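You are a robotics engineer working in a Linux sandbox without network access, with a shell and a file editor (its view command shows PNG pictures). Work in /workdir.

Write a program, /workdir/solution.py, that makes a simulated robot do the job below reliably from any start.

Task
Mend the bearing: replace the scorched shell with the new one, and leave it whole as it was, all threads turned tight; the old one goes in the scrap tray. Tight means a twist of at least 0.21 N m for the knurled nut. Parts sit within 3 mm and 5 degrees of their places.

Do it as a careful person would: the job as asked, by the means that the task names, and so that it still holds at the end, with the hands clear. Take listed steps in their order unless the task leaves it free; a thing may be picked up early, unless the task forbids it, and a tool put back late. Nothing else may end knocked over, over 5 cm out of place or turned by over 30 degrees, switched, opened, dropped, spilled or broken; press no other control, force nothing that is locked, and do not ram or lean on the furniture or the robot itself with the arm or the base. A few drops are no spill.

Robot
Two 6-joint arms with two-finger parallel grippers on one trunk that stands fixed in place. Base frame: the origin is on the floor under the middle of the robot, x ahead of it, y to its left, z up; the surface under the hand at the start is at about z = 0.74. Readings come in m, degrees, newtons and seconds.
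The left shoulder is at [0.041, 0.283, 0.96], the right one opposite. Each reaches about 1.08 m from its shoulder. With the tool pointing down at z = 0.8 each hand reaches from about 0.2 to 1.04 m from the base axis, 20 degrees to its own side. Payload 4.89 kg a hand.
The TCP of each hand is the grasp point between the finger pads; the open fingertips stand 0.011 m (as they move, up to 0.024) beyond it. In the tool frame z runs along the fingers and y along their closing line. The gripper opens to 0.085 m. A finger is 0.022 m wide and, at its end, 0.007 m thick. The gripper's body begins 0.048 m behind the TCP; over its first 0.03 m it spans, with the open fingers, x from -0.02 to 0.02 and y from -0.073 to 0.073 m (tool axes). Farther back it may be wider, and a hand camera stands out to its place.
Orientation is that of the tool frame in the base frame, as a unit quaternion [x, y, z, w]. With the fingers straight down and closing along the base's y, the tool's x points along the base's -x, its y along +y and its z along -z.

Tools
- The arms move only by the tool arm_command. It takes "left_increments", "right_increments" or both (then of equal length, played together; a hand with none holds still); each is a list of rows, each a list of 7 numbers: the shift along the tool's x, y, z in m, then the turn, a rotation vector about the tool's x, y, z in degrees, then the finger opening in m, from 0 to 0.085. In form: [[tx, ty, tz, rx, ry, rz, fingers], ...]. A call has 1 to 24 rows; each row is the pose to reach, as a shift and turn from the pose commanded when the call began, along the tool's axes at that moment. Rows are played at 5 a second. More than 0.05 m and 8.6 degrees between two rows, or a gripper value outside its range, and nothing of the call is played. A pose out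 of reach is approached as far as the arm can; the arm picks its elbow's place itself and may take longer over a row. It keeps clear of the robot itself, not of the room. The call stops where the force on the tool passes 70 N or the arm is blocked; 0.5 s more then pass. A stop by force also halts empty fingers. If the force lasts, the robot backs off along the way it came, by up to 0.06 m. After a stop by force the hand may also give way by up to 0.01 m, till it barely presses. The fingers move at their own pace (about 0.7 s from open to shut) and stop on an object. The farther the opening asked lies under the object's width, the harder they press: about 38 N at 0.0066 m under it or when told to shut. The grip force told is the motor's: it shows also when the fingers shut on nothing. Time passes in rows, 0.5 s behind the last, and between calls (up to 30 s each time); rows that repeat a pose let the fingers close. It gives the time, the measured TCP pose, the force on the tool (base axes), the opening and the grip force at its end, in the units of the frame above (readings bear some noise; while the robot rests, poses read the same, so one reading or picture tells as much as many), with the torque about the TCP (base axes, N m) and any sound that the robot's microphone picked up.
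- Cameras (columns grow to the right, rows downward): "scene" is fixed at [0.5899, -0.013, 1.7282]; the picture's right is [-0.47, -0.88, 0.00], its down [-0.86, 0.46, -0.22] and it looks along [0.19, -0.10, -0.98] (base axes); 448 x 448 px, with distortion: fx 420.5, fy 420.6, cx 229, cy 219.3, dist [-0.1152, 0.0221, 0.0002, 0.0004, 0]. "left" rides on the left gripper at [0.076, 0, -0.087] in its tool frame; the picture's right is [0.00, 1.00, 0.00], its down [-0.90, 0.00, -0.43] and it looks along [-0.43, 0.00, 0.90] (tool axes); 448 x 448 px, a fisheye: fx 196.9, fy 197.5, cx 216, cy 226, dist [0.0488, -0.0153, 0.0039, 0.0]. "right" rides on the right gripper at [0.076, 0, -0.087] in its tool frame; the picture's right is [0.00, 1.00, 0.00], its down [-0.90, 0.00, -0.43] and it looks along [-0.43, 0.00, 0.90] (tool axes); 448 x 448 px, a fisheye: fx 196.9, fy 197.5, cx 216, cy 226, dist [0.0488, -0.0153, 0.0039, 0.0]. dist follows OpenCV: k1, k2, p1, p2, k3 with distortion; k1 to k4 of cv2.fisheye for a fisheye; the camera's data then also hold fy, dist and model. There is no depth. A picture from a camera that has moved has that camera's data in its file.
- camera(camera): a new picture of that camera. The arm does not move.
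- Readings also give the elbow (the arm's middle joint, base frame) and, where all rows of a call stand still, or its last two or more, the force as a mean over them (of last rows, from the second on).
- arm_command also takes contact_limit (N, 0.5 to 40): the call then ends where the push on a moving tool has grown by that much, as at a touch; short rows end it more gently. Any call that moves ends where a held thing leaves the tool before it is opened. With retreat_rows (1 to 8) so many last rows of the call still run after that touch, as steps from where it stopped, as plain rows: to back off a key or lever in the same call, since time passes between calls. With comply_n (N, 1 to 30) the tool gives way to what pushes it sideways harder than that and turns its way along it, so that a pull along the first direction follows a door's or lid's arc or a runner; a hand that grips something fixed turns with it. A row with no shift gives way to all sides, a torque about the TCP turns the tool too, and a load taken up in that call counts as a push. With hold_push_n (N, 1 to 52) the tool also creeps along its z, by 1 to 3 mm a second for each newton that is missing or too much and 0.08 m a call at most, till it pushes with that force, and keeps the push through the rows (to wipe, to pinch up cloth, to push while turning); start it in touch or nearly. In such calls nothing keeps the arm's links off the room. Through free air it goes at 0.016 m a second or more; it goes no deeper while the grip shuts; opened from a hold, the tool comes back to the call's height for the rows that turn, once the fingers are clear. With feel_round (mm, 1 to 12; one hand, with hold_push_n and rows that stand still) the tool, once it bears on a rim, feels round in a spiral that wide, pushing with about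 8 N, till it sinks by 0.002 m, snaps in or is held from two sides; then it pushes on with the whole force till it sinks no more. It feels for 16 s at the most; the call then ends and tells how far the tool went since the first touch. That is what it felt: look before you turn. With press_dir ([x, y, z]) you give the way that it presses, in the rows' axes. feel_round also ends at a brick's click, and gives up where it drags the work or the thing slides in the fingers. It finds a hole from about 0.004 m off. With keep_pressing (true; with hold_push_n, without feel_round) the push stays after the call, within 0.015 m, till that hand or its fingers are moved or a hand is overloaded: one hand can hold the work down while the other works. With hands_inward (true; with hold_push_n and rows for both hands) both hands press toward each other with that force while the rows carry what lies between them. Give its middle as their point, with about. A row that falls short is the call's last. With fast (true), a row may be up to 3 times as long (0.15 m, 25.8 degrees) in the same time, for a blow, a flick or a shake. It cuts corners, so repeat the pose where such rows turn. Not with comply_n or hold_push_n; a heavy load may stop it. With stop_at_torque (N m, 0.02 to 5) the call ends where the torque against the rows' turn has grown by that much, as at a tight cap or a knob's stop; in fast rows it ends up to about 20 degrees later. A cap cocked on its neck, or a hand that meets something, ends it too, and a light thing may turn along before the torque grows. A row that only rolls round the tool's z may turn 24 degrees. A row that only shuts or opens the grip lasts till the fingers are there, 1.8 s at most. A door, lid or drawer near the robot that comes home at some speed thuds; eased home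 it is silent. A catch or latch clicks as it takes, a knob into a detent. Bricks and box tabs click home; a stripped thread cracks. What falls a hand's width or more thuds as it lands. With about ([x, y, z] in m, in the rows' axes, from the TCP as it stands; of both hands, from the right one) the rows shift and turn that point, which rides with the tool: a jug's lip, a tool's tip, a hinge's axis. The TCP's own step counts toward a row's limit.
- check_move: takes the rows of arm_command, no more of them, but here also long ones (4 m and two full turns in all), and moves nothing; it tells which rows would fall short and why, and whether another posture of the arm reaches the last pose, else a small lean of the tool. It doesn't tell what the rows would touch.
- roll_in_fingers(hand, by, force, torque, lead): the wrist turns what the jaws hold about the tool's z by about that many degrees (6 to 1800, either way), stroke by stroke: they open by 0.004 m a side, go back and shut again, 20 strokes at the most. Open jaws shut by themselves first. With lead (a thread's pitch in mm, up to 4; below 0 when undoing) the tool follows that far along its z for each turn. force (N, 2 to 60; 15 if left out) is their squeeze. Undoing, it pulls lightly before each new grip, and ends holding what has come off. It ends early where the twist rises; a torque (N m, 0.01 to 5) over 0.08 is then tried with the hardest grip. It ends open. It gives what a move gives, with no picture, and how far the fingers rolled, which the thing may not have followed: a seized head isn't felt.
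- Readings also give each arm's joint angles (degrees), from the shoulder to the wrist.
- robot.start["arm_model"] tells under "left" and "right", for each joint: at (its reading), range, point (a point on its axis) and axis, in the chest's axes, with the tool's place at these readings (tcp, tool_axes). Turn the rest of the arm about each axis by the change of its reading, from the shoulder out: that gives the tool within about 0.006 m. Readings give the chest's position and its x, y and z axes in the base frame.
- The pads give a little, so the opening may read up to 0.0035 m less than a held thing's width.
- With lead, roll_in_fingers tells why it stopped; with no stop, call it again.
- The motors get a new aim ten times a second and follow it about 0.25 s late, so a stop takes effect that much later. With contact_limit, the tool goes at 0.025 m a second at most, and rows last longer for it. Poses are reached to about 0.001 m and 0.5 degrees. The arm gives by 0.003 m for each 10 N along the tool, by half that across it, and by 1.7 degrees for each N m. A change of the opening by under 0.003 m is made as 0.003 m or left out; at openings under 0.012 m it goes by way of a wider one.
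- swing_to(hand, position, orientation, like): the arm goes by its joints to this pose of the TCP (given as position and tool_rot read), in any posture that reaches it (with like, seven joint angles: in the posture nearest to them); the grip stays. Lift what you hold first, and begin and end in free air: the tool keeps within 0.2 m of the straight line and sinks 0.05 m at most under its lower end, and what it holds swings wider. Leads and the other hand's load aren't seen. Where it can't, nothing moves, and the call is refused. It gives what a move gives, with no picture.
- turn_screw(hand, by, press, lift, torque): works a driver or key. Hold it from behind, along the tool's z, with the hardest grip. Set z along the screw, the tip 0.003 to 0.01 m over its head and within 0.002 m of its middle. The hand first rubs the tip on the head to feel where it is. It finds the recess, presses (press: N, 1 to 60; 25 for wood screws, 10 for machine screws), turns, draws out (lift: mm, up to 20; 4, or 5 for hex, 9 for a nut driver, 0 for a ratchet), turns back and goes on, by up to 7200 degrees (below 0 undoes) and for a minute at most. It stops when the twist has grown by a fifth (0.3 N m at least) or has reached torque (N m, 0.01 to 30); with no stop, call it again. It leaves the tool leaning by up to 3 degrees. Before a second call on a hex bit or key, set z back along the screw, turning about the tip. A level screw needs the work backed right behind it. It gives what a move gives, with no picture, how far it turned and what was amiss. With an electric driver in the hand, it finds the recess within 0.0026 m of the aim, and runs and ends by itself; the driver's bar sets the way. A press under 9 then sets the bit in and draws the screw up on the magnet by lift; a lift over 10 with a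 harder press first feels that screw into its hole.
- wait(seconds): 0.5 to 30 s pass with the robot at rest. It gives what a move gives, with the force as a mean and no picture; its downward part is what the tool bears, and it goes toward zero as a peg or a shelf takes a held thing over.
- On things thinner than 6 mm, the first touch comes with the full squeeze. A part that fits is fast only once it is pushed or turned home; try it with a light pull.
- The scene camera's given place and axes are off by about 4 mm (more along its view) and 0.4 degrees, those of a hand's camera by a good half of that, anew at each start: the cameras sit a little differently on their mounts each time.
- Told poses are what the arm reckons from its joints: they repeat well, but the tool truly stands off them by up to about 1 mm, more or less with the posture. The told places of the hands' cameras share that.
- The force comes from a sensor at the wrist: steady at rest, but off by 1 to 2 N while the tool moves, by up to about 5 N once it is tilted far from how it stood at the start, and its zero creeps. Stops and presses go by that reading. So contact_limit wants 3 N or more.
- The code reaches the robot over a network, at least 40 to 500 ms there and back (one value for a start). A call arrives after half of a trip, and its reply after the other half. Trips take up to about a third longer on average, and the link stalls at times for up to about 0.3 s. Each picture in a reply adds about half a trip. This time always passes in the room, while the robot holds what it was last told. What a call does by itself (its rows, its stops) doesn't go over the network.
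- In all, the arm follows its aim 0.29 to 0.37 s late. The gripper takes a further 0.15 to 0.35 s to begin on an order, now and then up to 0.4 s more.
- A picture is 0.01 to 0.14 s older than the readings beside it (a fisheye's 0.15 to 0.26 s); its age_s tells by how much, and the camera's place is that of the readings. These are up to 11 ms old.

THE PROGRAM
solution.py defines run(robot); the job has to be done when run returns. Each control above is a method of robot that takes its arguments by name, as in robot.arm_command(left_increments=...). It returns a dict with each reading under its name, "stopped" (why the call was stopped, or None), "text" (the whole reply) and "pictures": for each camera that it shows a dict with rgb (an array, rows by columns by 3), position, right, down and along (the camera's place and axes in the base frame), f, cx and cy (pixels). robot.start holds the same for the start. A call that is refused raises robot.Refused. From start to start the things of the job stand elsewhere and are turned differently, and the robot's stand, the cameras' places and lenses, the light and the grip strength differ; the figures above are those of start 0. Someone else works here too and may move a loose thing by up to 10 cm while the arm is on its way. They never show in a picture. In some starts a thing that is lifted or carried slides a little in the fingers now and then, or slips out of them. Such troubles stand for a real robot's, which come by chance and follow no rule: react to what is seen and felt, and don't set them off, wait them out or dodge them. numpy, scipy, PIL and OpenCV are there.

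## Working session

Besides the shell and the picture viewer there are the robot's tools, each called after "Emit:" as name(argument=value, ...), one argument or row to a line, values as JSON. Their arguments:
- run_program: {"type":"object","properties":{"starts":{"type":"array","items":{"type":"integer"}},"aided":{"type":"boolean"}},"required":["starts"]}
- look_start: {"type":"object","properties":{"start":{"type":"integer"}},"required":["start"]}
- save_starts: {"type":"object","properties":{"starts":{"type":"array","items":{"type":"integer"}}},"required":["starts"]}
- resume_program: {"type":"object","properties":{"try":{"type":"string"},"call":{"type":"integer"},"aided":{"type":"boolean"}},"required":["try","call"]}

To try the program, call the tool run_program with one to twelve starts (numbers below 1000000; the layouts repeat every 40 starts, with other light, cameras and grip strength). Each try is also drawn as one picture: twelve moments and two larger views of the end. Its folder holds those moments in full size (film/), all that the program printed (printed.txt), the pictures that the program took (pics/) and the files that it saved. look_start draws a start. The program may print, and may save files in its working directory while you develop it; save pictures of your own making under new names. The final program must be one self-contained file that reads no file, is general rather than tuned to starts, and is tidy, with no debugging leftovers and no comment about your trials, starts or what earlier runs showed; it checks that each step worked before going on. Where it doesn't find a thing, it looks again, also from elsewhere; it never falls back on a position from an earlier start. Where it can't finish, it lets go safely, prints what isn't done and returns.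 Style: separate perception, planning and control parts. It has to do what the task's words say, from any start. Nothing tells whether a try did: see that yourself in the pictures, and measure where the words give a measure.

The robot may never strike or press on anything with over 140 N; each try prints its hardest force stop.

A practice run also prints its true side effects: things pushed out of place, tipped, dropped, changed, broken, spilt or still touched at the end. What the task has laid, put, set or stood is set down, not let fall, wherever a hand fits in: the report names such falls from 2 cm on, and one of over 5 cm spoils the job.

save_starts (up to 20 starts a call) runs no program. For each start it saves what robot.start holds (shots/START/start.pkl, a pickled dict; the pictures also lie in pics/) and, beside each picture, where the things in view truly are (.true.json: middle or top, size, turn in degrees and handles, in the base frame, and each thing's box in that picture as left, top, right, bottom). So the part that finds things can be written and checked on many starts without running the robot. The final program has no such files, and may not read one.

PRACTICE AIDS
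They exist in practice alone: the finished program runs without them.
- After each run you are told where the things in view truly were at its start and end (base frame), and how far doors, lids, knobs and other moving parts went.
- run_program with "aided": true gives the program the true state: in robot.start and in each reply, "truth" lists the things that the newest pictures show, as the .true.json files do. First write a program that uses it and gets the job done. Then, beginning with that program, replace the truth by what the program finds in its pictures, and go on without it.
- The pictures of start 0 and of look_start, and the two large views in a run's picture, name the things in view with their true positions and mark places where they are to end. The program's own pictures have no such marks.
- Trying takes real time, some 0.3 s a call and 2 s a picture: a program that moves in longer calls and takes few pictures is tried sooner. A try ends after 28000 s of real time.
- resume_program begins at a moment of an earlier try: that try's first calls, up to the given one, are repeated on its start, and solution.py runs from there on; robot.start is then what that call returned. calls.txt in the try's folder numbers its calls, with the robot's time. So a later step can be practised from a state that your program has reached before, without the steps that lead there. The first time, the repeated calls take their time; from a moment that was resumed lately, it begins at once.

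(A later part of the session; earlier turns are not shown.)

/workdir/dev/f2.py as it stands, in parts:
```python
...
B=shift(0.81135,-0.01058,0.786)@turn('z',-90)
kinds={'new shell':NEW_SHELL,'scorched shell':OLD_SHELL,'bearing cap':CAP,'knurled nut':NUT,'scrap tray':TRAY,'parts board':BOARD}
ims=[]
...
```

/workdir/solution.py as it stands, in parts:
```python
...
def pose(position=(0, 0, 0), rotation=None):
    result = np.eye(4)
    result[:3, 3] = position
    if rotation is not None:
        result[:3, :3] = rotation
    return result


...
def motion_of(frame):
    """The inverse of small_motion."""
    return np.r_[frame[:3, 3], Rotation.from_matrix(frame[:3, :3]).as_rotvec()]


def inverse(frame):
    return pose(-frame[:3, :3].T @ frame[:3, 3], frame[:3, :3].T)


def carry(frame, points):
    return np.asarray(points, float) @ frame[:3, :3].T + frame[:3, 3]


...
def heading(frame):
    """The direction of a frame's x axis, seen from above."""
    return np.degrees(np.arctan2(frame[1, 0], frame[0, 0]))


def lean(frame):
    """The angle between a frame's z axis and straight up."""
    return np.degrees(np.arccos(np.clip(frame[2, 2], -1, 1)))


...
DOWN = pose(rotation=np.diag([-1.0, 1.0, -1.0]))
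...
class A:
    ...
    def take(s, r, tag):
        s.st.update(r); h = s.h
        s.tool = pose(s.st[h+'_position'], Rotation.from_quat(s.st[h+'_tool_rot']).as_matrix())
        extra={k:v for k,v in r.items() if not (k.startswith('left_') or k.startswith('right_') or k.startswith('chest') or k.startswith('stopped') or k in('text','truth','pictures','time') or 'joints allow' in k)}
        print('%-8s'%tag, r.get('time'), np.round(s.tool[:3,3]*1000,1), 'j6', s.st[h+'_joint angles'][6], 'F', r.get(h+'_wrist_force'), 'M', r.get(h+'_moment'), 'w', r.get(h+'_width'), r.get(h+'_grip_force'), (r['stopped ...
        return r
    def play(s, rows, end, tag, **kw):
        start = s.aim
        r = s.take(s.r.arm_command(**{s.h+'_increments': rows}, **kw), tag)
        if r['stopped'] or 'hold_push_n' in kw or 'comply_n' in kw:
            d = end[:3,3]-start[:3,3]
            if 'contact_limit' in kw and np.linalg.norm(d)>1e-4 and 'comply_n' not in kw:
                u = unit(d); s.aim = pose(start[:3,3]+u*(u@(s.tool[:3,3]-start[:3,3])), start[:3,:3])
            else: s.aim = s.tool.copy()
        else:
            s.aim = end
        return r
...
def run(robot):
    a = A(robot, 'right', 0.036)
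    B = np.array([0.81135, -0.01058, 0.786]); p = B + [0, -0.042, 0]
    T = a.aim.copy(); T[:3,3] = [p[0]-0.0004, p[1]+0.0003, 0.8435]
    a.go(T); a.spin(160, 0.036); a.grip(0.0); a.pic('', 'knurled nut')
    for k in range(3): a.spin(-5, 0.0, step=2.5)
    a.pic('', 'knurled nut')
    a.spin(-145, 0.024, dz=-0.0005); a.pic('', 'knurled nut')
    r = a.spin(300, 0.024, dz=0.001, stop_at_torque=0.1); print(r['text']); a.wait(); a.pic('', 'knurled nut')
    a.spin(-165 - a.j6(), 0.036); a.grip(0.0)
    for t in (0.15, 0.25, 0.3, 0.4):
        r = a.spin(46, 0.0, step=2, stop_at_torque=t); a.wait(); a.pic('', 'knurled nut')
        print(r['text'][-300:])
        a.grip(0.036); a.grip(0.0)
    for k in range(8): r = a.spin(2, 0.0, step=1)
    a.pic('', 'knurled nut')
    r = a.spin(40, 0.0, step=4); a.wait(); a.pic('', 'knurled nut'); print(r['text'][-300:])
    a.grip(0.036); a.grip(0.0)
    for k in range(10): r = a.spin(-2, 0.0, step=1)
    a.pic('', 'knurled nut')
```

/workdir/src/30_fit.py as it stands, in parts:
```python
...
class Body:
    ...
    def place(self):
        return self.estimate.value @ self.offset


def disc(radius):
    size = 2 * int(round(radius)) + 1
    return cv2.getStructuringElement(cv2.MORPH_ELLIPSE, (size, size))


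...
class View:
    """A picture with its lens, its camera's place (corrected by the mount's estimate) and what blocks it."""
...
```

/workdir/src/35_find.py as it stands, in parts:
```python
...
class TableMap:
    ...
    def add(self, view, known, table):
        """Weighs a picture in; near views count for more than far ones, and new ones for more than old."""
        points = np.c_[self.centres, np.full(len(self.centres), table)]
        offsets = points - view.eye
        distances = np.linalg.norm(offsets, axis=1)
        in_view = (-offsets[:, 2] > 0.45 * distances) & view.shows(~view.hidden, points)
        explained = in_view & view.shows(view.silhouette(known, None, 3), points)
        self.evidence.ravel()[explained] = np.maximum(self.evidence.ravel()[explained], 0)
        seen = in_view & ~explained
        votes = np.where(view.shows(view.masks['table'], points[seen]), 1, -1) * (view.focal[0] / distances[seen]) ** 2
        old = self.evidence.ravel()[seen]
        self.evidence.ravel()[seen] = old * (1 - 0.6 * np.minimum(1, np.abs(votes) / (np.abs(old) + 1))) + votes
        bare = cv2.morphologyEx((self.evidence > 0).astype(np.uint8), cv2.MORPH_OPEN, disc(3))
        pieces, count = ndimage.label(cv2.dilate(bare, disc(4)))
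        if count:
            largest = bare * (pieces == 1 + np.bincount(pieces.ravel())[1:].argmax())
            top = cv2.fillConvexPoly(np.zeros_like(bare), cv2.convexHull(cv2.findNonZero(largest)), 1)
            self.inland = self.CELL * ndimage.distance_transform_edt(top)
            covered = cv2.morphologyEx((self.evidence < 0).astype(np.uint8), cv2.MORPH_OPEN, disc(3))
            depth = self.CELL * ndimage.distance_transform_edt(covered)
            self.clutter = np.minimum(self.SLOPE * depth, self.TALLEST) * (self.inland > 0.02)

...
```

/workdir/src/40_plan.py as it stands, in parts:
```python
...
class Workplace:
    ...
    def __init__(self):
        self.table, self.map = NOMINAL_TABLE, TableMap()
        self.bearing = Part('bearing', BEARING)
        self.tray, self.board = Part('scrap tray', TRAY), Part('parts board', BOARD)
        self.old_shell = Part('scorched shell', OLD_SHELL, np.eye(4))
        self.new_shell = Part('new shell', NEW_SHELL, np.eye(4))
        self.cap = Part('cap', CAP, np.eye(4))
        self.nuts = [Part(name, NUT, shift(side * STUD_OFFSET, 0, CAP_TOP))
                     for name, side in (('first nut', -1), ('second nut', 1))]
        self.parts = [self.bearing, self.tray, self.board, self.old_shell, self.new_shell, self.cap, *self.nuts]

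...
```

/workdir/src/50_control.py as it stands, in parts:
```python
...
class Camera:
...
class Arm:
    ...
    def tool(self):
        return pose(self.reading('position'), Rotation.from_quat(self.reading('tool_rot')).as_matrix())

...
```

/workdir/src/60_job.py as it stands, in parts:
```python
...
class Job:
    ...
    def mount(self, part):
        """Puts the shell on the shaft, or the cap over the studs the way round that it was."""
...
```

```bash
        for part in (work.bearing, work.tray, work.board, work.new_shell):
            sightings = rough_sightings(view, part.kind, work.bodies(), work.table)
            part.place = sightings[0].place if sightings else None
        self.map_table(view)

    def wide_views(self, part):
        """Yields views to search in: over the part's last place, from the scene camera, then all along the table."""
        nearby = [] if part.place is None else [part.middle]
        sweep = [(x, y) for y in (0.0, -0.2, -0.4, 0.2, 0.4) for x in (0.75, 0.5)]
        for point in (*nearby, None, *sweep):
            found = (None, self.overview()) if point is None else self.look_at(point, self.HIGH)
            if found:
                self.map_table(found[1], part)
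                yield found[1]

    def leads(self, part):
        """Yields the points where a part may be, the likeliest first."""
        if part.place is not None:
            yield part.middle
        for view in self.wide_views(part):
            for sighting in rough_sightings(view, part.kind, self.work.bodies(part), self.work.table)[:3]:
                yield carry(sighting.place, part.kind.shape.middle)

    def sighting(self, part, view, point):
        """The best pose for a part near a point in a view, whether it lies loose or sits on the bearing."""
        work, known = self.work, self.work.bodies(part)
        sightings = [find_pose(part.kind, [view], known, work.table, point, 0.15)]
        if part.seat is not None and np.linalg.norm(point[:2] - work.seat(part)[:2, 3]) < 0.06:
            heights = (0.0, THREAD_START - CAP_TOP) if part.kind is NUT else (0.0,)
            sightings += [refine(part.kind, lifted(work.seat(part), height), [view], known, SEAT_FREEDOM)
                          for height in heights]
        return max(sightings, key=lambda sighting: sighting.score)

    def look_closely(self, part, point):
        """Looks for a part about a point, and again from other sides while it does not show clearly."""
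        kind, best, tools = part.kind, Sighting(None, 0.0), []
        while len(tools) < 3 and best.score < kind.clear_score:
            found = self.look_at(point, self.CLOSE, tools)
            if not found:
                break
            arm, view = found
            tools.append(arm.tool)
            place, score = self.sighting(part, view, point)
            self.work.map.add(view, self.work.bodies(part) + ([Body(kind.shape, place)] if score else []), self.work.table)
            if score < 0.4 * kind.clear_score:
                if best.place is None:
                    break
                continue
            middle = carry(place, kind.shape.middle)
            aside, point = np.linalg.norm((middle - point)[:2]), middle
            best = max(best, Sighting(place, score * (1.0 if aside < 0.05 else 0.7)), key=lambda sighting: sighting.score)
        if best.score < 0.75 * kind.clear_score:
            return False
        part.place = best.place if part.place is None else kind.twin_like(best.place, part.place)
        return True

    def find(self, part):
        """Finds a part closely enough to work on it, searching ever wider."""
        tried = []
        for point in self.leads(part):
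            if sum(np.linalg.norm((point - earlier)[:2]) < 0.03 for earlier in tried) < 2:
                tried.append(point)
                if self.look_closely(part, point):
                    return
        raise Unfinished(f'the {part.name} was not found')

    def measure_bearing(self, arm):
        """Fits the bearing and the mount of this arm's camera together, from four sides and a touch on a nut."""
        work, hands = self.work, self.hands
        over = lifted(work.bearing.place, 0.095) @ DOWN
        tools = over @ np.array([turn('z', angle) for angle in range(0, 360, 15)])
        rolls = arm.chain.postures(tools)[1]
        views = []
        for roll in np.sign(arm.roll + 1e-6) * np.array([135, 45, -45, -135]):
            hands.travel(arm, tools[np.abs(rolls - roll).argmin()], FULL_OPENING)
            views.append(arm.view())
        body = Body(BEARING.shape, Estimate(work.bearing.place, 5, (0.2, 0.2, 5)))
        fit_edges(views, [body], (8, 5, 3, 2))
        nut_top = pose(carry(body.place @ work.nuts[0].seat, (0, 0, NUT_HEIGHT + tip_reach(0))), arm.aim[:3, :3])
        arm.move(lifted(nut_top, 20 * MM), 0.0)
        if not arm.feel_to(lifted(nut_top, -8 * MM), 4.0, 1.5 * MM):
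            raise Mishap('the fingers did not feel the bearing where it seemed to be')
        arm.settle()
        body = Body(BEARING.shape, Estimate(lifted(body.place, arm.tool[2, 3] - nut_top[2, 3]), (3, 3, 0), (0.2, 0.2, 3)))
        hands.withdraw(arm)
        if fit_edges(views, [body]) < 0.75 * BEARING.clear_score:
            raise Mishap('the pictures of the bearing do not agree')
        arm.camera.mount = Estimate(arm.camera.mount.value)
        work.set_bearing(body.place)
        for view in views:
            self.map_table(view)

    def measure_load(self, arm):
        """Fits how the load sits in the fingers, together with the housing below; gives the housing's pose."""
        part, grasp = arm.load
        view = arm.view(of_load=True)
        scenery = self.work.bodies(self.work.bearing)
        housing = Body(HOUSING.shape, Estimate(self.work.bearing.place, 0.5, (0, 0, 0.3)))
        place, score = fit_held(part.kind, arm.tool, arm.load_place, view, [housing, *scenery])
        if score < 0.6 * part.kind.clear_score:
            raise Mishap(f'the {part.name} does not show in the fingers as it should')
        arm.load = Load(part, grasp._replace(tool=inverse(place) @ arm.tool))
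        fit_edges([view], [housing], (3, 2, 1.5), [Body(part.kind.shape, place), *scenery])
        return housing.place


class Job:
    """The steps of the repair. Each can be begun again after a mishap."""

    TRIES = 6
    NUDGES = [(0, 0), (0, 0)] + circle(0.9, sides=4) + [(0, 0)] + circle(1.6, start=30, end=390, sides=6)

    def __init__(self, robot):
        self.work = Workplace()
        self.planner = Planner(self.work)
        self.hands = Hands(robot, self.planner)
        self.seeker = Seeker(robot, self.work, self.planner, self.hands)

    @property
    def main(self):
        return self.hands.arms[0]

    def steps(self):
        work = self.work
        return [('find and measure the bearing', self.get_bearings, ()),
                *((f'unscrew the {nut.name}', self.set_aside, (nut,)) for nut in work.nuts),
                ('take the cap off', self.set_aside, (work.cap,)),
                ('put the scorched shell in the scrap tray', self.scrap, (work.old_shell,)),
                ('seat the new shell', self.mount, (work.new_shell,)),
                ('put the cap on', self.mount, (work.cap,)),
                *((f'screw the {nut.name} on tight', self.screw_on, (nut,)) for nut in work.nuts),
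                (f'check that the {work.nuts[0].name} is still tight', self.retighten, (work.nuts[0],)),
                ('check that the scorched shell is still in the tray', self.scrap, (work.old_shell,))]

    def persist(self, step, *arguments):
        """Does a step, and begins it again after each mishap."""
        for _ in range(self.TRIES):
            try:
                self.empty_hands()
                return step(*arguments)
            except Mishap as mishap:
                print(f'Trying again: {mishap}.')
        raise Unfinished('it failed too often')

    def empty_hands(self):
        for arm in self.hands.arms:
            if arm.load:
                self.seeker.map_table(arm.view())
                self.lay_aside(arm, arm.load.part.kind.rests)

    def lay_aside(self, arm, rests):
        part, grasp = arm.load
        for rest in rests:
            place = self.planner.put(arm, part, grasp, self.planner.spots(part, rest, {arm, self.main}))[1]
            if place is not None:
                return self.hands.lay(arm, place)
        raise Unfinished(f'there is no room to lay the {part.name} down')

    def get_bearings(self):
        """Finds the things, and chooses the main arm: the one that best reaches the bearing and the tray."""
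        work, planner = self.work, self.planner
        self.seeker.survey()
        if work.bearing.place is None:
            self.seeker.find(work.bearing)
        studs = [work.seat(nut)[:3, 3] for nut in work.nuts]
        tray = [] if work.tray.place is None else [work.tray.middle]

        def effort(arm):
            over_bearing = planner.reaches_over(arm, studs, work.table + 0.16)
            return over_bearing.sum() + np.minimum(planner.reaches_over(arm, studs + tray, work.table + 0.05), 20).sum()

        self.hands.arms.sort(key=effort)
        self.seeker.find(work.bearing)
        self.hands.arms.sort(key=lambda arm: effort(arm) == np.inf)
        self.seeker.measure_bearing(self.main)
        for part in (work.tray, work.new_shell):
            if part.place is None:
                self.seeker.find(part)

    def first_grasp(self, part):
        for _, grasp in self.planner.takes(self.main, part, part.kind.seating):
            return grasp
        raise Unfinished(f'the {part.name} is out of reach')

    def take_off(self, part):
        """Takes a part off the bearing if it sits there; tells whether it did."""
        height = self.work.height_on_seat(part)
        if height is None:
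            return False
        grasp = self.first_grasp(part)
        self.hands.reach_round(self.main, part, grasp)
        if part.kind is NUT:
            Threads(self.main).undo(height)
        self.hands.shut_on(self.main, part, grasp)
        self.hands.lift(self.main, part, grasp)
        return True

    def locate(self, part):
        """Finds a part, unless it sits untouched where the bearing's measure puts it."""
        if part.place is None or not np.allclose(part.place, self.work.seat(part)):
            self.seeker.find(part)

    def set_aside(self, part):
        self.locate(part)
        if self.take_off(part):
            self.lay_aside(self.main, part.kind.rests[:1])
        elif part.kind.shape.lowest(part.place) > self.work.table + 3 * MM:
            self.lay_anew(part)

    def lay_anew(self, part):
        """Moves a loose part to a free spot in the main arm's reach, and as near to upright as can be done."""
        for rest, arm in product(part.kind.rests, self.hands.arms):
            goals = self.planner.spots(part, rest, {arm, self.main})
            transfer = self.planner.transfer(arm, part, part.kind.grasps, goals)
            if transfer:
                self.hands.take(arm, part, transfer.grasp)
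                return self.hands.lay(arm, transfer.place)
        raise Mishap(f'there is no way to take the {part.name} where it lies')

    def scrap(self, part):
        """Sets a part down in the scrap tray, unless it shows there already."""
        work, planner = self.work, self.planner
        for _ in range(self.TRIES):
            self.locate(part)
            if not self.take_off(part):
                self.seeker.find(work.tray)
                if work.lies_in_tray(part):
                    return
                transfers = ((arm, planner.transfer(arm, part, part.kind.grasps, planner.in_tray(rest)))
                             for rest, arm in product(part.kind.rests, self.hands.arms))
                arm, transfer = next((entry for entry in transfers if entry[1]), (None, None))
                if not transfer:
                    self.lay_anew(part)
                    continue
                self.hands.take(arm, part, transfer.grasp)
            arm = next(arm for arm in self.hands.arms if arm.load)
            self.seeker.find(work.tray)
            goals = [goal for rest in part.kind.rests for goal in planner.in_tray(rest)]
            place = planner.put(arm, part, arm.load.grasp, goals)[1]
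            if place is None:
                self.lay_aside(arm, part.kind.rests)
            else:
                self.hands.lay(arm, place)
        raise Mishap(f'the {part.name} does not show in the tray')

    def fetch(self, part, seats):
        """Takes a loose part with the main hand in a grasp that suits its seat; gives that seat."""
        goals = [Goal(self.work.bearing.place @ seat, 0.0) for seat in seats]
        for _ in range(self.TRIES):
            self.seeker.find(part)
            transfer = self.planner.transfer(self.main, part, part.kind.seating, goals)
            if transfer:
                self.hands.take(self.main, part, transfer.grasp)
                return inverse(self.work.bearing.place) @ transfer.place
            self.lay_anew(part)
        raise Mishap(f'the {part.name} could not be laid ready')

    def insert(self, seat, entry, force, is_home):
        """Lowers the load onto a seat, from the height at which it could first touch, and tries beside
        that line where it meets something on the way."""
        arm, part = self.main, self.main.load.part
        self.hands.travel(arm, lifted(self.work.bearing.place @ seat, entry + 14 * MM) @ arm.load.grasp.tool)
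        for nudge in self.NUDGES:
            if nudge == (0, 0):
                arm.move(at_height(arm.aim, (lifted(self.work.bearing.place @ seat, entry + 10 * MM) @ arm.load.grasp.tool)[2, 3]))
                place = self.seeker.measure_load(arm) @ seat
            tool = shift(*np.multiply(nudge, MM)) @ place @ arm.load.grasp.tool
            if lean(tool @ DOWN) > 25:
                raise Mishap(f'the {part.name} has turned in the fingers')
            arm.move(at_height(tool, max(arm.aim[2, 3], tool[2, 3])))
            arm.feel_to(lifted(tool, -4 * MM), force, 2 * MM)
            if is_home(arm.tool[2, 3] - tool[2, 3]):
                return
            arm.move(lifted(arm.aim, 5 * MM))
        arm.move(lifted(tool, entry + 14 * MM))
        raise Mishap(f'the {part.name} did not go onto its seat')

    def mount(self, part):
        """Puts the shell on the shaft, or the cap over the studs the way round that it was."""
        arm, work = self.main, self.work
        seats = [part.seat] if part.kind is CAP else part.kind.twins(part.seat)
        entry, force = (STUD_TOP, 9.0) if part.kind is CAP else (18 * MM, 6.0)
        self.insert(self.fetch(part, seats), entry, force, lambda height: height < 2.5 * MM)
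        part.place = work.seat(part)
        self.hands.release(arm, arm.load.grasp.opening)

    def screw_on(self, nut):
        arm, threads = self.main, Threads(self.main)
        thread_start = lifted(nut.seat, THREAD_START - CAP_TOP)
        seat = self.fetch(nut, nut.kind.twins(thread_start))
        arm.grip(Threads.LIGHT)
        self.insert(seat, STUD_TOP - THREAD_START, 5.0, lambda height: height < 2.2 * MM and threads.holds())
        nut.place, arm.load = self.work.bearing.place @ seat, None
        arm.grip(Threads.OPEN)
        arm.move(min((nut.place @ grasp.tool for grasp in NUT.seating), key=lambda tool: angle_between(tool, arm.aim)))
        turns = threads.run_down()
        self.hands.withdraw(arm)
        nut.place = self.work.seat(nut)
        if turns < 4.5:
            raise Mishap('the nut jammed on its way')

    def retighten(self, nut):
        self.hands.reach_round(self.main, nut, self.first_grasp(nut))
        twist = Threads(self.main).tighten()
        self.hands.withdraw(self.main)
        if twist < Threads.LEAST_TWIST:
            raise Mishap(f'the {nut.name} is not tight')

    def wind_up(self):
        """Lays down what is still held, and takes the hands clear."""
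        for _ in range(self.TRIES):
            try:
                self.empty_hands()
                return self.hands.park()
            except (Mishap, Unfinished) as trouble:
                print(f'While clearing away: {trouble}.')


def run(robot):
    job = Job(robot)
    to_do = job.steps()
    try:
        while to_do:
            name, step, arguments = to_do[0]
            job.persist(step, *arguments)
            print(f'Done: {name}.')
            to_do.pop(0)
    except (Unfinished, robot.Refused) as reason:
        print(f'Giving up: {reason}. Not done: {"; ".join(step[0] for step in to_do)}.')
    job.wind_up()
E
python3 - <<'E'
def sub(f,a,b):
    s=open(f).read(); assert s.count(a)==1,(f,a,s.count(a)); open(f,'w').write(s.replace(a,b))
sub('/workdir/src/35_find.py','''LEVEL_FREEDOM, FULL_FREEDOM = ((8, 8, 0), (0, 0, 15)), (8, 15)''','''LEVEL_FREEDOM, FULL_FREEDOM, SEAT_FREEDOM = ((8, 8, 0), (0, 0, 15)), (8, 15), ((0.7, 0.7, 3), 1)''')
sub('/workdir/src/35_find.py','''class TableMap:''','''def fit_held(kind, tool, place, view, known):
    """Fits a thing between the fingers: first as it was gripped, then as it may have slid or turned there."""
    pads = tool @ shift(z=15 * MM)

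    def fit(slide, freedom, reaches):
        body = Body(kind.shape, Estimate(pads @ slide, *freedom), inverse(pads) @ place)
        edges = fit_edges([view], [body], reaches, known)
        return Sighting(body.place, edges * min(1.0, 0.3 + colour_agreement(view, kind, body.place, known)))

    spin = 0.5 if kind.colour != 'blue' else 3.0
    gripped = fit(np.eye(4), ((1.5, 0.3, 0.7), (0.3, 0.5, spin)), (5, 3, 2, 1.5))
    if gripped.score > kind.clear_score:
        return gripped
    slides = [shift(x, 0, z) @ turn('y', angle)
              for x, z, angle in product((0, -4 * MM, 4 * MM), (0, 5 * MM), (0, -12, 12))]
    slid = max((fit(slide, ((4, 0.3, 4), (1.5, 10, 2 * spin)), (6, 4, 3, 2, 1.5)) for slide in slides),
               key=lambda sighting: sighting.score)
    return slid if slid.score > gripped.score + 0.04 else gripped


class TableMap:''')
E
cat > dev/p1.py <<'E'
exec(open('dev/base.py').read())
class R:
    def __init__(s,st): s.start=st
ims=[]
for s in [int(a) for a in sys.argv[1:]]:
    t0=time.time(); st=start(s); T=truth(s); r=R(st)
    r.camera=lambda camera: {'pictures':st['pictures']}
    job=Job(r); 
    for a in job.hands.arms: a.parked=True
    job.seeker.survey(); w=job.work; pl=job.planner
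    studs=[w.seat(n)[:3,3] for n in w.nuts]
    print(s,[(a.hand,np.round(pl.reaches_over(a,studs,0.9),2),np.round(pl.reaches_over(a,studs+[w.tray.middle],0.79),2)) for a in job.hands.arms],'%.1f'%(time.time()-t0))
    m=w.map; im=np.zeros(m.evidence.shape+(3,),np.uint8)
    im[m.evidence>0]=(0,90,0); im[m.inland>0]+=np.uint8((60,0,0)); im[...,2]=np.clip(m.clutter/0.28*255,0,255)
    im=cv2.resize(im,None,fx=2,fy=2,interpolation=0)
    px=lambda p:(int((p[1]+0.9)/0.0025),int(p[0]/0.0025))
    for b in w.bodies():
        for p in carry(b.place,b.shape.hull): cv2.circle(im,px(p),1,(255,255,255))
    for part,c in ((w.nuts[0],(0,255,255)),(w.cap,(255,255,0))):
        t0=time.time(); g=pl.spots(part,part.kind.rests[0],job.hands.arms); 
        for x in g: cv2.circle(im,px(x.place[:3,3]),3,c)
        print('  ',part.name,len(g),np.round(g[0].place[:2,3],3),'%.1f'%(time.time()-t0))
    ims.append(im[100:,100:620][::-1,::-1].copy())
grid(ims,3)
E
python3 dev/p1.py 0 2 28 30 5 18
```

```text
0 [('left', array([0.04, 0.03]), array([0.04, 0.03, 0.  ])), ('right', array([0.04, 0.06]), array([0.04, 0.06,  inf]))] 0.2
   first nut 1440 [ 0.724 -0.098] 0.5
   cap 104 [ 0.724 -0.143] 0.3
2 [('left', array([0.06, 0.05]), array([0.06, 0.05, 0.08])), ('right', array([0.07, 0.07]), array([0.07, 0.07, 0.09]))] 0.1
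   first nut 1440 [ 0.666 -0.089] 0.3
   cap 84 [0.771 0.106] 0.2
28 [('left', array([0.05, 0.05]), array([0.05, 0.05, 0.04])), ('right', array([0.05, 0.07]), array([0.05, 0.07, 0.1 ]))] 0.1
   first nut 1440 [ 0.714 -0.055] 0.3
   cap 112 [ 0.729 -0.055] 0.3
30 [('left', array([0.07, 0.05]), array([0.07, 0.05, 0.03])), ('right', array([0.03,  inf]), array([0.03,  inf,  inf]))] 0.1
   first nut 1440 [0.701 0.05 ] 0.4
   cap 116 [ 0.731 -0.025] 0.3
5 [('left', array([0.04, 0.03]), array([0.04, 0.03, 0.  ])), ('right', array([0.04, 0.05]), array([0.04, 0.05,  inf]))] 0.1
   first nut 1440 [ 0.707 -0.063] 0.2
   cap 100 [ 0.692 -0.003] 0.2
18 [('left', array([0.04, 0.03]), array([0.04, 0.03, 0.  ])), ('right', array([0.02, 0.03]), array([0.02, 0.03,  inf]))] 0.1
   first nut 1440 [ 0.71  -0.067] 0.4
   cap 84 [ 0.725 -0.097] 0.3
```

View /workdir/view/a.png

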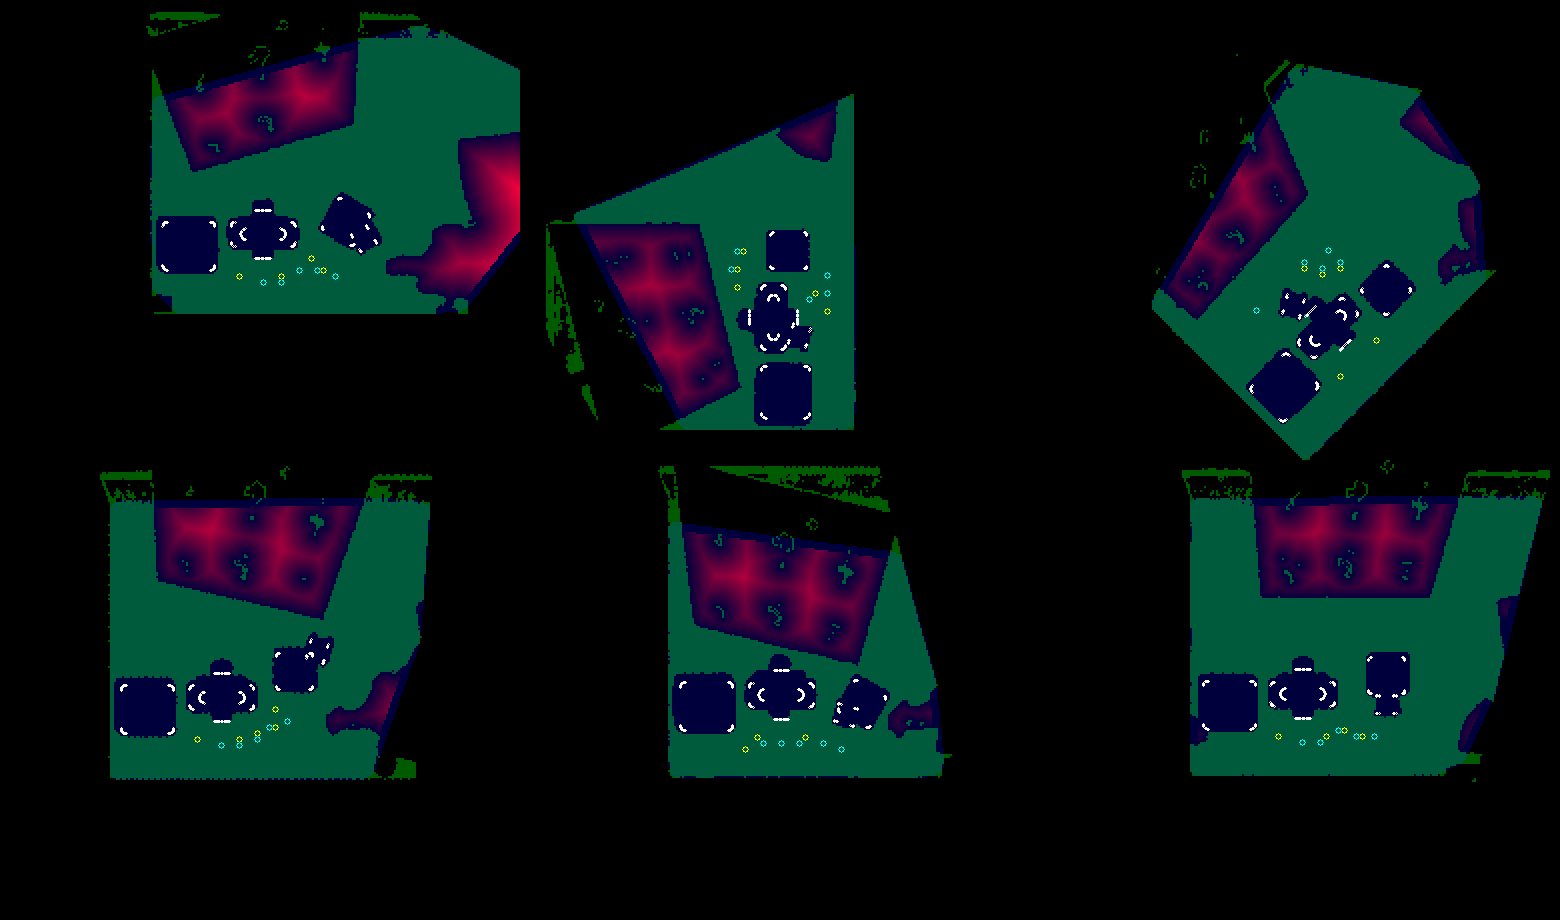

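```bash
cd /workdir; cat > dev/ed.py <<'E'
def sub(f,a,b):
    f='/workdir/src/'+f; s=open(f).read(); assert s.count(a)==1,(f,a,s.count(a)); open(f,'w').write(s.replace(a,b))
E
python3 - <<'E'
exec(open('dev/ed.py').read())
sub('35_find.py','''            covered = cv2.morphologyEx((self.evidence < 0).astype(np.uint8), cv2.MORPH_OPEN, disc(3))
''','''            covered = ndimage.binary_fill_holes(self.evidence < 0) & (largest == 0) & (self.evidence != 0)
            covered = cv2.morphologyEx(covered.astype(np.uint8), cv2.MORPH_OPEN, disc(2))
''')
E
cat > dev/trace.py <<'E'


# ---- development trace ----
import pickle as _pk, time as _tm
_LOG = []; _TRUTH = {}
def _f(T):
    if T is None: return 'None'
    return '[%.1f %.1f %.1f] h%.1f l%.1f' % (*(T[:3,3]*1000), heading(T), lean(T))
def _wrapm(cls, name, show):
    old = getattr(cls, name)
    def new(self, *a, **k):
        t0 = _tm.process_time()
        r = old(self, *a, **k)
        print(show(self, r, *a, **k), '(%.1fs)' % (_tm.process_time()-t0))
        return r
    setattr(cls, name, new)
class _Rob:
    def __init__(s, r): s.r, s.start, s.Refused, s.n = r, r.start, r.Refused, 0
    def arm_command(s, **k):
        r = s.r.arm_command(**k); s.n += 1
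        h = 'left' if 'left_increments' in k else 'right'; rows = k[h+'_increments']
        T = pose(r[h+'_position'], Rotation.from_quat(r[h+'_tool_rot']).as_matrix())
        print('    #%d %.1f %s n%d %s j6 %.0f F%s Mz%.2f w%.1f g%.0f %s %s %s' % (s.n, r['time'], h[0], len(rows), _f(T@DOWN), r[h+'_joint angles'][6], r[h+'_wrist_force'], r[h+'_moment'][2], r[h+'_width']*1000, r[h+'_grip_force'],
              {a[:7]:b for a,b in k.items() if 'incr' not in a} or '', (r['stopped'] or '')[:100].replace('the force on the tool changed by as much as was asked','CONTACT'), [(a,str(r[a])[:80]) for a in r if 'reach' in a or 'sound' in a or 'hear' in a] or ''))
        return r
    def wait(s, **k): s.n += 1; return s.r.wait(**k)
    def camera(s, **k):
        r = s.r.camera(**k); s.n += 1
        if 'truth' in r:
            _TRUTH['now'] = r['truth']
        return r
_oldview = Camera.view
def _view(self, blockers=()):
    pic = self.robot.camera(camera=self.name)['pictures'][self.name]
    v = View(pic, self.tint, self.mount, blockers); w = _JOB[0].work
    _LOG.append(dict(n=self.robot.n, cam=self.name, pic=pic, tint=self.tint, mount=(self.mount.prior, self.mount.spread), table=w.table, truth=_TRUTH.get('now'),
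                     places={p.name: p.place for p in w.parts}, arms={a.hand: (a.tool, a.width, a.load and (a.load.part.name, a.load.grasp.tool)) for a in _JOB[0].hands.arms}))
    _pk.dump(_LOG, open('log.pkl', 'wb'))
    print('  view %d (#%d) %s' % (len(_LOG)-1, self.robot.n, self.name))
    return v
Camera.view = _view
def _true(name):
    name = {'cap':'bearing cap','bearing':'bearing cap','first nut':'knurled nut','second nut':'knurled nut'}.get(name, name)
    return ['%s y%.0f t%d' % (t['centre'], t['yaw'], t['tilt']) for t in _TRUTH.get('now', []) if t['name']==name and 'centre' in t] or ''
_wrapm(Seeker, 'sighting', lambda s, r, part, view, point: '  sighting %s %.2f %s mid %s %s' % (part.name, r.score, _f(r.place), None if r.place is None else np.round(carry(r.place, part.kind.shape.middle)*1000,1), _true(part.name)))
_wrapm(Seeker, 'survey', lambda s, r: '  survey ' + '; '.join('%s %s' % (p.name, _f(p.place)) for p in s.work.parts if p.place is not None))
_wrapm(Seeker, 'measure_bearing', lambda s, r, arm: '  bearing %s %s mount %s' % (arm.hand, _f(s.work.bearing.place), np.round(motion_of(arm.camera.mount.value)*[1e3,1e3,1e3,57.3,57.3,57.3],2)))
_wrapm(Seeker, 'measure_load', lambda s, r, arm: '  housing moved %s load %s %s' % (np.round(motion_of(inverse(s.work.bearing.place)@r)*[1e3,1e3,1e3,57.3,57.3,57.3],2), np.round(carry(arm.load_place, arm.load.part.kind.shape.middle)*1000,1), _true(arm.load.part.name)))
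_wrapm(Planner, 'transfer', lambda s, r, arm, part, g, goals: '  transfer %s %s %s' % (arm.hand, part.name, r and 'cost %.1f w%.0f take %s put %s' % (r.grasp.cost, r.grasp.width*1000, _f(part.place@r.grasp.tool@DOWN), _f(r.place))))
_wrapm(Threads, 'tighten', lambda s, r: '  tighten %.2f' % r)
_wrapm(Threads, 'run_down', lambda s, r: '  run down %.2f turns' % r)
_oldheld = fit_held
def fit_held(kind, tool, place, view, known):
    r = _oldheld(kind, tool, place, view, known)
    print('  held %.2f change in tool axes' % r.score, np.round(motion_of(inverse(tool) @ r.place @ inverse(place) @ tool)*[1e3,1e3,1e3,57.3,57.3,57.3],1))
    return r
_oldfit = fit_edges
def fit_edges(views, *a, **k):
    r = _oldfit(views, *a, **k)
    if len(views) > 1: print('  joint fit %.2f' % r)
    return r
_JOB = []
_oldinit = Job.__init__
def _init(self, robot): _oldinit(self, robot); _JOB.append(self)
Job.__init__ = _init
_oldrun = run
def run(robot):
    _oldrun(_Rob(robot))
E
cat > dev/mk.sh <<'E'
#!/bin/bash
cd /workdir
if [ "$1" = clean ]; then cat src/*.py > solution.py; else cat src/*.py dev/trace.py $1 > solution.py; fi
python3 -c "import time;t=time.time();import solution;print('import %.1fs'%(time.time()-t))"; python3 -m pyflakes solution.py 2>/dev/null | head; wc -l solution.py
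E
chmod +x dev/mk.sh; dev/mk.sh
```

```text
import 2.6s
1875 solution.py
```

Emit:
run_program(
  starts=[0,1,2],
  aided=true,
)

```text
start 0: the program ran to its end; ended at 654 s after 323 calls; force stops 0; side effects: none; picture: runs/010_start0/film.png
truly, at the start (base frame, m): new shell middle [0.797, -0.262, 0.764], turned 131.0 degrees; bearing cap middle [0.81, -0.01, 0.808], turned -90.0 degrees; knurled nut middle [0.81, 0.032, 0.824], turned -90.0 degrees; knurled nut middle [0.81, -0.052, 0.824], turned -90.0 degrees; scorched shell middle [0.81, -0.01, 0.8], turned -90.0 degrees; scrap tray top [0.78, 0.175, 0.744], turned -90.0 degrees; parts board middle [0.839, -0.217, 0.747], turned -117.0 degrees; scrap tray middle [0.78, 0.175, 0.756], turned -90.0 degrees
truly, at the end (base frame, m): new shell middle [0.81, -0.01, 0.8], turned 90.0 degrees; bearing cap middle [0.81, -0.01, 0.808], turned -90.0 degrees; knurled nut middle [0.81, 0.032, 0.824], turned 3.0 degrees; knurled nut middle [0.81, -0.052, 0.824], turned -15.0 degrees; scorched shell middle [0.781, 0.175, 0.758], turned -90.0 degrees; scrap tray top [0.78, 0.175, 0.744], turned -90.0 degrees
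.7 g16 {'stop_at': 0.1} stopped in row 11 (left hand): the torque grew by the amount asked; the commanded pose is now the me 
    #299 616.3 l n1 [809.9 32.5 843.3] h-64.2 l0.3 j6 -46 F[-0.5, 0.4, -0.4] Mz-0.02 w37.0 g0   
    #301 619.2 l n1 [809.9 32.5 843.3] h-64.2 l0.3 j6 -46 F[-0.3, 0.2, -0.3] Mz-0.02 w27.1 g38   
    #302 620.6 l n3 [809.9 32.5 843.3] h-66.0 l0.2 j6 -48 F[-0.5, 0.0, -0.5] Mz0.18 w27.1 g38   
    #303 622.0 l n3 [809.9 32.5 843.3] h-68.8 l0.3 j6 -51 F[-0.4, 0.4, -0.6] Mz0.26 w26.7 g37   
    #304 623.5 l n3 [809.9 32.5 843.3] h-70.9 l0.1 j6 -53 F[-1.4, 0.2, 0.1] Mz0.25 w27.1 g38   
    #305 624.9 l n3 [809.9 32.5 843.3] h-73.4 l0.1 j6 -55 F[-1.0, 0.2, -0.4] Mz0.35 w27.1 g38   
    #306 626.3 l n1 [809.9 32.5 843.3] h-74.0 l0.1 j6 -56 F[-0.5, 0.0, -0.7] Mz-0.01 w36.3 g0   
  tighten 0.37 (0.0s)
  run down 6.09 turns (0.1s)
    #307 627.9 l n4 [809.9 32.3 888.8] h-74.0 l0.1 j6 -56 F[0.0, 0.3, -0.6] Mz-0.02 w36.3 g0   
Done: screw the second nut on tight.
    #308 630.4 l n3 [812.1 -51.5 887.7] h-89.0 l0.2 j6 -66 F[-0.8, 0.0, -0.8] Mz-0.01 w41.3 g0   
    #309 633.0 l n9 [812.2 -51.7 842.7] h-89.6 l0.2 j6 -66 F[-0.6, -0.1, -0.7] Mz-0.01 w41.3 g0 {'contact': 5.0}  
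    #310 634.2 l n1 [812.3 -51.7 842.7] h-89.6 l0.2 j6 -66 F[-0.4, -0.1, -0.3] Mz0.00 w36.3 g0   
    #312 636.8 l n1 [810.1 -51.8 843.1] h-89.6 l0.6 j6 -66 F[-6.4, 1.3, 0.7] Mz0.00 w27.1 g38   
    #313 638.2 l n3 [810.1 -51.9 843.1] h-91.5 l0.6 j6 -68 F[-6.2, 0.7, 0.2] Mz0.35 w27.1 g38   
    #314 640.1 l n1 [810.0 -51.9 843.1] h-91.6 l0.6 j6 -68 F[-0.5, 0.0, -0.5] Mz-0.01 w36.3 g0   
  tighten 0.35 (0.0s)
    #315 642.5 l n4 [811.8 -52.9 887.3] h-92.1 l0.3 j6 -69 F[-0.4, 0.0, -0.5] Mz-0.01 w36.3 g0   
Done: check that the first nut is still tight.
    #316 644.4 l n5 [781.9 133.2 877.2] h-89.8 l0.3 j6 -78 F[-0.4, 0.3, -0.6] Mz0.00 w36.3 g0   
    #317 646.0 l n1 [782.1 133.3 870.1] h-89.8 l0.2 j6 -78 F[-0.8, 0.2, -0.4] Mz0.01 w85.1 g0   
  view 18 (#319) left
  sighting scorched shell 0.72 [782.1 173.8 740.2] h90.2 l0.0 mid [782.1 173.8 754.4] ['[0.781, 0.175, 0.758] y-90 t0'] (0.2s)
    #320 648.8 l n1 [781.1 133.9 870.3] h-89.8 l0.2 j6 -78 F[-0.6, 0.1, -0.8] Mz-0.01 w85.1 g0   
  view 19 (#322) left
  sighting scrap tray 0.69 [780.9 174.0 740.2] h90.1 l0.0 mid [780.9 174.  756.2] ['[0.78, 0.175, 0.756] y-90 t0'] (0.1s)
Done: check that the scorched shell is still in the tray.
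    #323 653.8 l n12 [548.6 378.3 1100.2] h0.3 l0.5 j6 -11 F[-0.3, 0.3, -0.6] Mz-0.01 w84.8 g0

start 1: the program ran to its end; ended at 751 s after 374 calls; force stops 0; side effects: none; picture: runs/010_start1/film.png
truly, at the start (base frame, m): new shell middle [0.894, -0.104, 0.754], turned -149.0 degrees; bearing cap middle [0.81, -0.01, 0.808], turned -90.0 degrees; knurled nut middle [0.81, 0.032, 0.824], turned -90.0 degrees; knurled nut middle [0.81, -0.052, 0.824], turned -90.0 degrees; scorched shell middle [0.81, -0.01, 0.8], turned -90.0 degrees; scrap tray top [0.78, 0.175, 0.744], turned -90.0 degrees; parts board middle [0.77, -0.175, 0.747], turned -90.0 degrees; scrap tray middle [0.78, 0.175, 0.756], turned -90.0 degrees
truly, at the end (base frame, m): new shell middle [0.811, -0.01, 0.8], turned -90.0 degrees; bearing cap middle [0.81, -0.01, 0.808], turned -90.0 degrees; knurled nut middle [0.81, 0.032, 0.824], turned -54.0 degrees; knurled nut middle [0.81, -0.052, 0.824], turned -59.0 degrees; scorched shell middle [0.78, 0.175, 0.758], turned -90.0 degrees; scrap tray top [0.78, 0.175, 0.744], turned -90.0 degrees
0.4, -0.2] Mz0.30 w27.3 g40   
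    #350 714.6 l n3 [809.8 31.8 842.7] h-10.3 l0.3 j6 8 F[-0.4, 0.3, -0.4] Mz0.36 w27.3 g40   
    #351 716.2 l n1 [809.8 31.8 842.8] h-11.0 l0.3 j6 7 F[-0.7, 0.8, -0.4] Mz-0.01 w36.3 g0   
  tighten 0.36 (0.0s)
  run down 6.25 turns (0.1s)
    #352 717.9 l n4 [809.3 31.9 887.9] h-11.0 l0.3 j6 7 F[-0.7, 0.7, -0.6] Mz-0.02 w36.3 g0   
Done: screw the second nut on tight.
    #353 719.6 l n3 [810.6 -50.9 888.0] h-28.8 l0.2 j6 -5 F[-0.7, 0.9, -0.6] Mz-0.01 w41.3 g0   
    #354 722.5 l n10 [810.9 -50.8 843.1] h-29.2 l0.2 j6 -6 F[-0.9, 0.7, 0.1] Mz0.00 w41.3 g0 {'contact': 5.0}  
    #355 723.6 l n1 [810.9 -50.9 843.2] h-29.2 l0.2 j6 -6 F[-1.0, 0.6, 0.0] Mz0.00 w36.3 g0   
    #357 726.5 l n1 [809.8 -52.3 843.3] h-29.3 l0.1 j6 -6 F[-2.5, -1.2, 0.6] Mz0.06 w28.1 g40   
    #358 727.9 l n3 [809.8 -52.3 843.2] h-31.0 l0.0 j6 -8 F[-1.6, -2.6, -0.6] Mz0.25 w28.1 g40   
    #359 729.3 l n3 [809.7 -52.2 843.2] h-33.5 l0.1 j6 -10 F[-2.1, -2.4, -0.2] Mz0.18 w28.1 g40   
    #360 730.7 l n3 [810.1 -52.4 843.2] h-36.1 l0.1 j6 -13 F[-2.1, -2.5, -0.5] Mz0.16 w27.7 g40   
    #361 732.1 l n3 [810.1 -52.6 843.3] h-38.9 l0.1 j6 -15 F[-2.0, -2.3, -0.2] Mz0.04 w27.7 g40   
    #362 733.5 l n3 [810.0 -52.4 843.3] h-41.3 l0.3 j6 -18 F[-2.1, -2.0, -0.4] Mz0.11 w27.3 g40   
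    #363 734.9 l n3 [810.0 -52.4 843.3] h-43.5 l0.2 j6 -20 F[-2.0, -2.7, -0.1] Mz0.24 w27.3 g40   
    #364 736.3 l n3 [809.8 -52.4 843.3] h-45.9 l0.3 j6 -22 F[-2.0, -2.7, 0.0] Mz0.40 w27.3 g39   
    #365 737.7 l n1 [810.8 -50.6 842.7] h-46.5 l0.3 j6 -23 F[-0.9, 0.5, -0.6] Mz-0.01 w36.3 g0   
  tighten 0.40 (0.0s)
    #366 739.3 l n4 [810.7 -50.6 887.8] h-46.5 l0.3 j6 -23 F[-0.9, 0.8, -0.7] Mz-0.01 w36.3 g0   
Done: check that the first nut is still tight.
    #367 741.4 l n6 [812.9 154.9 876.9] h-29.5 l0.4 j6 -20 F[-1.2, 0.4, -0.3] Mz0.01 w36.3 g0   
    #368 743.0 l n1 [813.3 154.7 870.2] h-29.4 l0.1 j6 -20 F[-0.9, 0.0, -0.5] Mz0.00 w85.0 g0   
  view 22 (#370) left
  sighting scorched shell 0.76 [780.0 175.3 739.8] h89.9 l0.0 mid [780.  175.3 754.1] ['[0.78, 0.175, 0.758] y-90 t0'] (0.2s)
    #371 745.8 l n1 [813.3 155.5 869.9] h-29.4 l0.1 j6 -20 F[-1.1, 0.5, -0.7] Mz0.01 w85.0 g0   
  view 23 (#373) left
  sighting scrap tray 0.69 [779.3 175.6 739.8] h90.0 l0.0 mid [779.3 175.6 755.8] ['[0.78, 0.175, 0.756] y-90 t0'] (0.2s)
Done: check that the scorched shell is still in the tray.
    #374 750.5 l n11 [547.5 377.8 1100.2] h0.3 l0.3 j6 -11 F[-1.1, 0.4, -0.7] Mz-0.01 w85.0 g0

start 2: the program ran to its end; ended at 646 s after 335 calls; force stops 0; side effects: none; picture: runs/010_start2/film.png
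truly, at the start (base frame, m): new shell middle [0.565, -0.052, 0.754], turned -92.0 degrees; bearing cap middle [0.61, 0.01, 0.808], turned 0.0 degrees; knurled nut middle [0.568, 0.01, 0.824], turned 0.0 degrees; knurled nut middle [0.652, 0.01, 0.824], turned 0.0 degrees; scorched shell middle [0.61, 0.01, 0.8], turned 0.0 degrees; scrap tray top [0.425, -0.02, 0.744], turned 0.0 degrees; leaflet middle [0.617, 0.235, 0.873], turned 14.0 degrees
truly, at the end (base frame, m): new shell middle [0.61, 0.01, 0.8], turned 180.0 degrees; bearing cap middle [0.61, 0.01, 0.808], turned 0.0 degrees; knurled nut middle [0.568, 0.01, 0.824], turned 73.0 degrees; knurled nut middle [0.652, 0.01, 0.824], turned 107.0 degrees; scorched shell middle [0.426, -0.019, 0.758], turned 0.0 degrees; scrap tray top [0.425, -0.02, 0.744], turned 0.0 degrees; leaflet middle [0.603, 0.269, 0.873], turned 10.0 degrees
1, 0.1] Mz0.01 w36.4 g0   
    #310 610.5 l n1 [651.9 10.0 842.8] h12.3 l0.0 j6 36 F[0.5, -0.4, 0.1] Mz0.01 w27.1 g47   
    #311 611.9 l n3 [651.9 10.0 842.8] h10.6 l0.0 j6 34 F[0.0, 0.5, 0.6] Mz0.25 w27.1 g47   
    #312 613.2 l n3 [651.9 10.0 842.8] h7.8 l0.0 j6 32 F[1.0, 0.0, -0.5] Mz0.27 w26.8 g47   
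    #313 614.6 l n3 [651.9 10.0 842.8] h5.7 l0.0 j6 30 F[0.2, 0.1, 0.6] Mz0.28 w26.8 g46   
    #314 616.0 l n3 [651.9 10.0 842.8] h3.0 l0.1 j6 27 F[0.1, 0.1, -0.1] Mz0.33 w27.1 g47   
    #315 617.3 l n3 [651.9 10.0 842.8] h0.6 l0.1 j6 25 F[-0.1, -0.3, -0.4] Mz0.38 w27.1 g47   
    #316 618.7 l n1 [651.9 10.0 842.8] h0.0 l0.1 j6 24 F[-0.1, -0.6, -0.6] Mz0.02 w36.0 g0   
  tighten 0.37 (0.0s)
  run down 6.20 turns (0.1s)
    #317 620.2 l n4 [651.5 9.8 887.7] h0.0 l0.1 j6 24 F[0.6, 0.1, -0.4] Mz-0.01 w36.4 g0   
Done: screw the second nut on tight.
    #318 621.8 l n3 [567.3 10.1 888.1] h0.6 l0.1 j6 28 F[0.5, -0.4, -0.2] Mz0.01 w41.3 g0   
    #319 624.6 l n10 [567.6 9.6 843.0] h0.5 l0.0 j6 28 F[0.0, 0.2, 0.6] Mz0.02 w41.3 g0 {'contact': 5.0}  
    #320 626.0 l n1 [567.6 9.6 843.0] h0.5 l0.0 j6 28 F[0.2, 0.2, 0.3] Mz0.02 w36.4 g0   
    #322 628.4 l n1 [567.6 9.6 843.1] h0.5 l0.0 j6 28 F[-1.3, 0.7, 2.3] Mz0.02 w27.1 g47   
    #323 629.8 l n3 [567.6 9.7 843.1] h-1.4 l0.0 j6 26 F[1.2, -0.5, 0.1] Mz0.31 w26.8 g47   
    #324 631.1 l n3 [567.7 9.7 843.1] h-3.7 l0.0 j6 23 F[0.2, -0.6, 0.5] Mz0.40 w27.1 g47   
    #325 632.5 l n1 [567.7 9.7 843.1] h-4.7 l0.0 j6 22 F[0.2, -0.2, 0.6] Mz0.02 w36.4 g0   
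  tighten 0.38 (0.0s)
    #326 633.9 l n3 [567.4 9.7 887.7] h-4.8 l0.0 j6 22 F[0.5, -0.2, -0.1] Mz-0.01 w36.4 g0   
Done: check that the first nut is still tight.
    #327 635.4 l n3 [465.9 -20.1 877.7] h0.3 l0.3 j6 35 F[1.1, 0.0, 0.1] Mz0.00 w36.4 g0   
    #328 637.1 l n1 [465.8 -19.7 869.9] h0.3 l0.1 j6 35 F[0.2, 0.0, 0.2] Mz0.01 w85.2 g0   
  view 20 (#330) left
  sighting scorched shell 0.62 [425.4 -17.9 743.7] h-179.5 l0.5 mid [425.3 -17.8 758. ] ['[0.426, -0.019, 0.758] y0 t0'] (0.6s)
    #331 640.0 l n1 [465.8 -19.7 869.9] h0.3 l0.1 j6 35 F[0.3, -0.1, 0.1] Mz0.01 w85.2 g0   
  view 21 (#333) left
  sighting scrap tray 0.57 [425.0 -18.9 739.8] h0.1 l0.0 mid [425.  -18.9 755.8] ['[0.425, -0.02, 0.756] y0 t0'] (0.1s)
Done: check that the scorched shell is still in the tray.
    #334 643.2 l n5 [465.2 -19.6 1064.3] h0.3 l0.3 j6 35 F[0.2, 0.1, 0.0] Mz0.01 w85.2 g0   
    #335 646.2 l n11 [548.5 380.4 1099.6] h0.3 l0.4 j6 -11 F[0.1, -0.2, 0.0] Mz0.01 w85.2 g0
```

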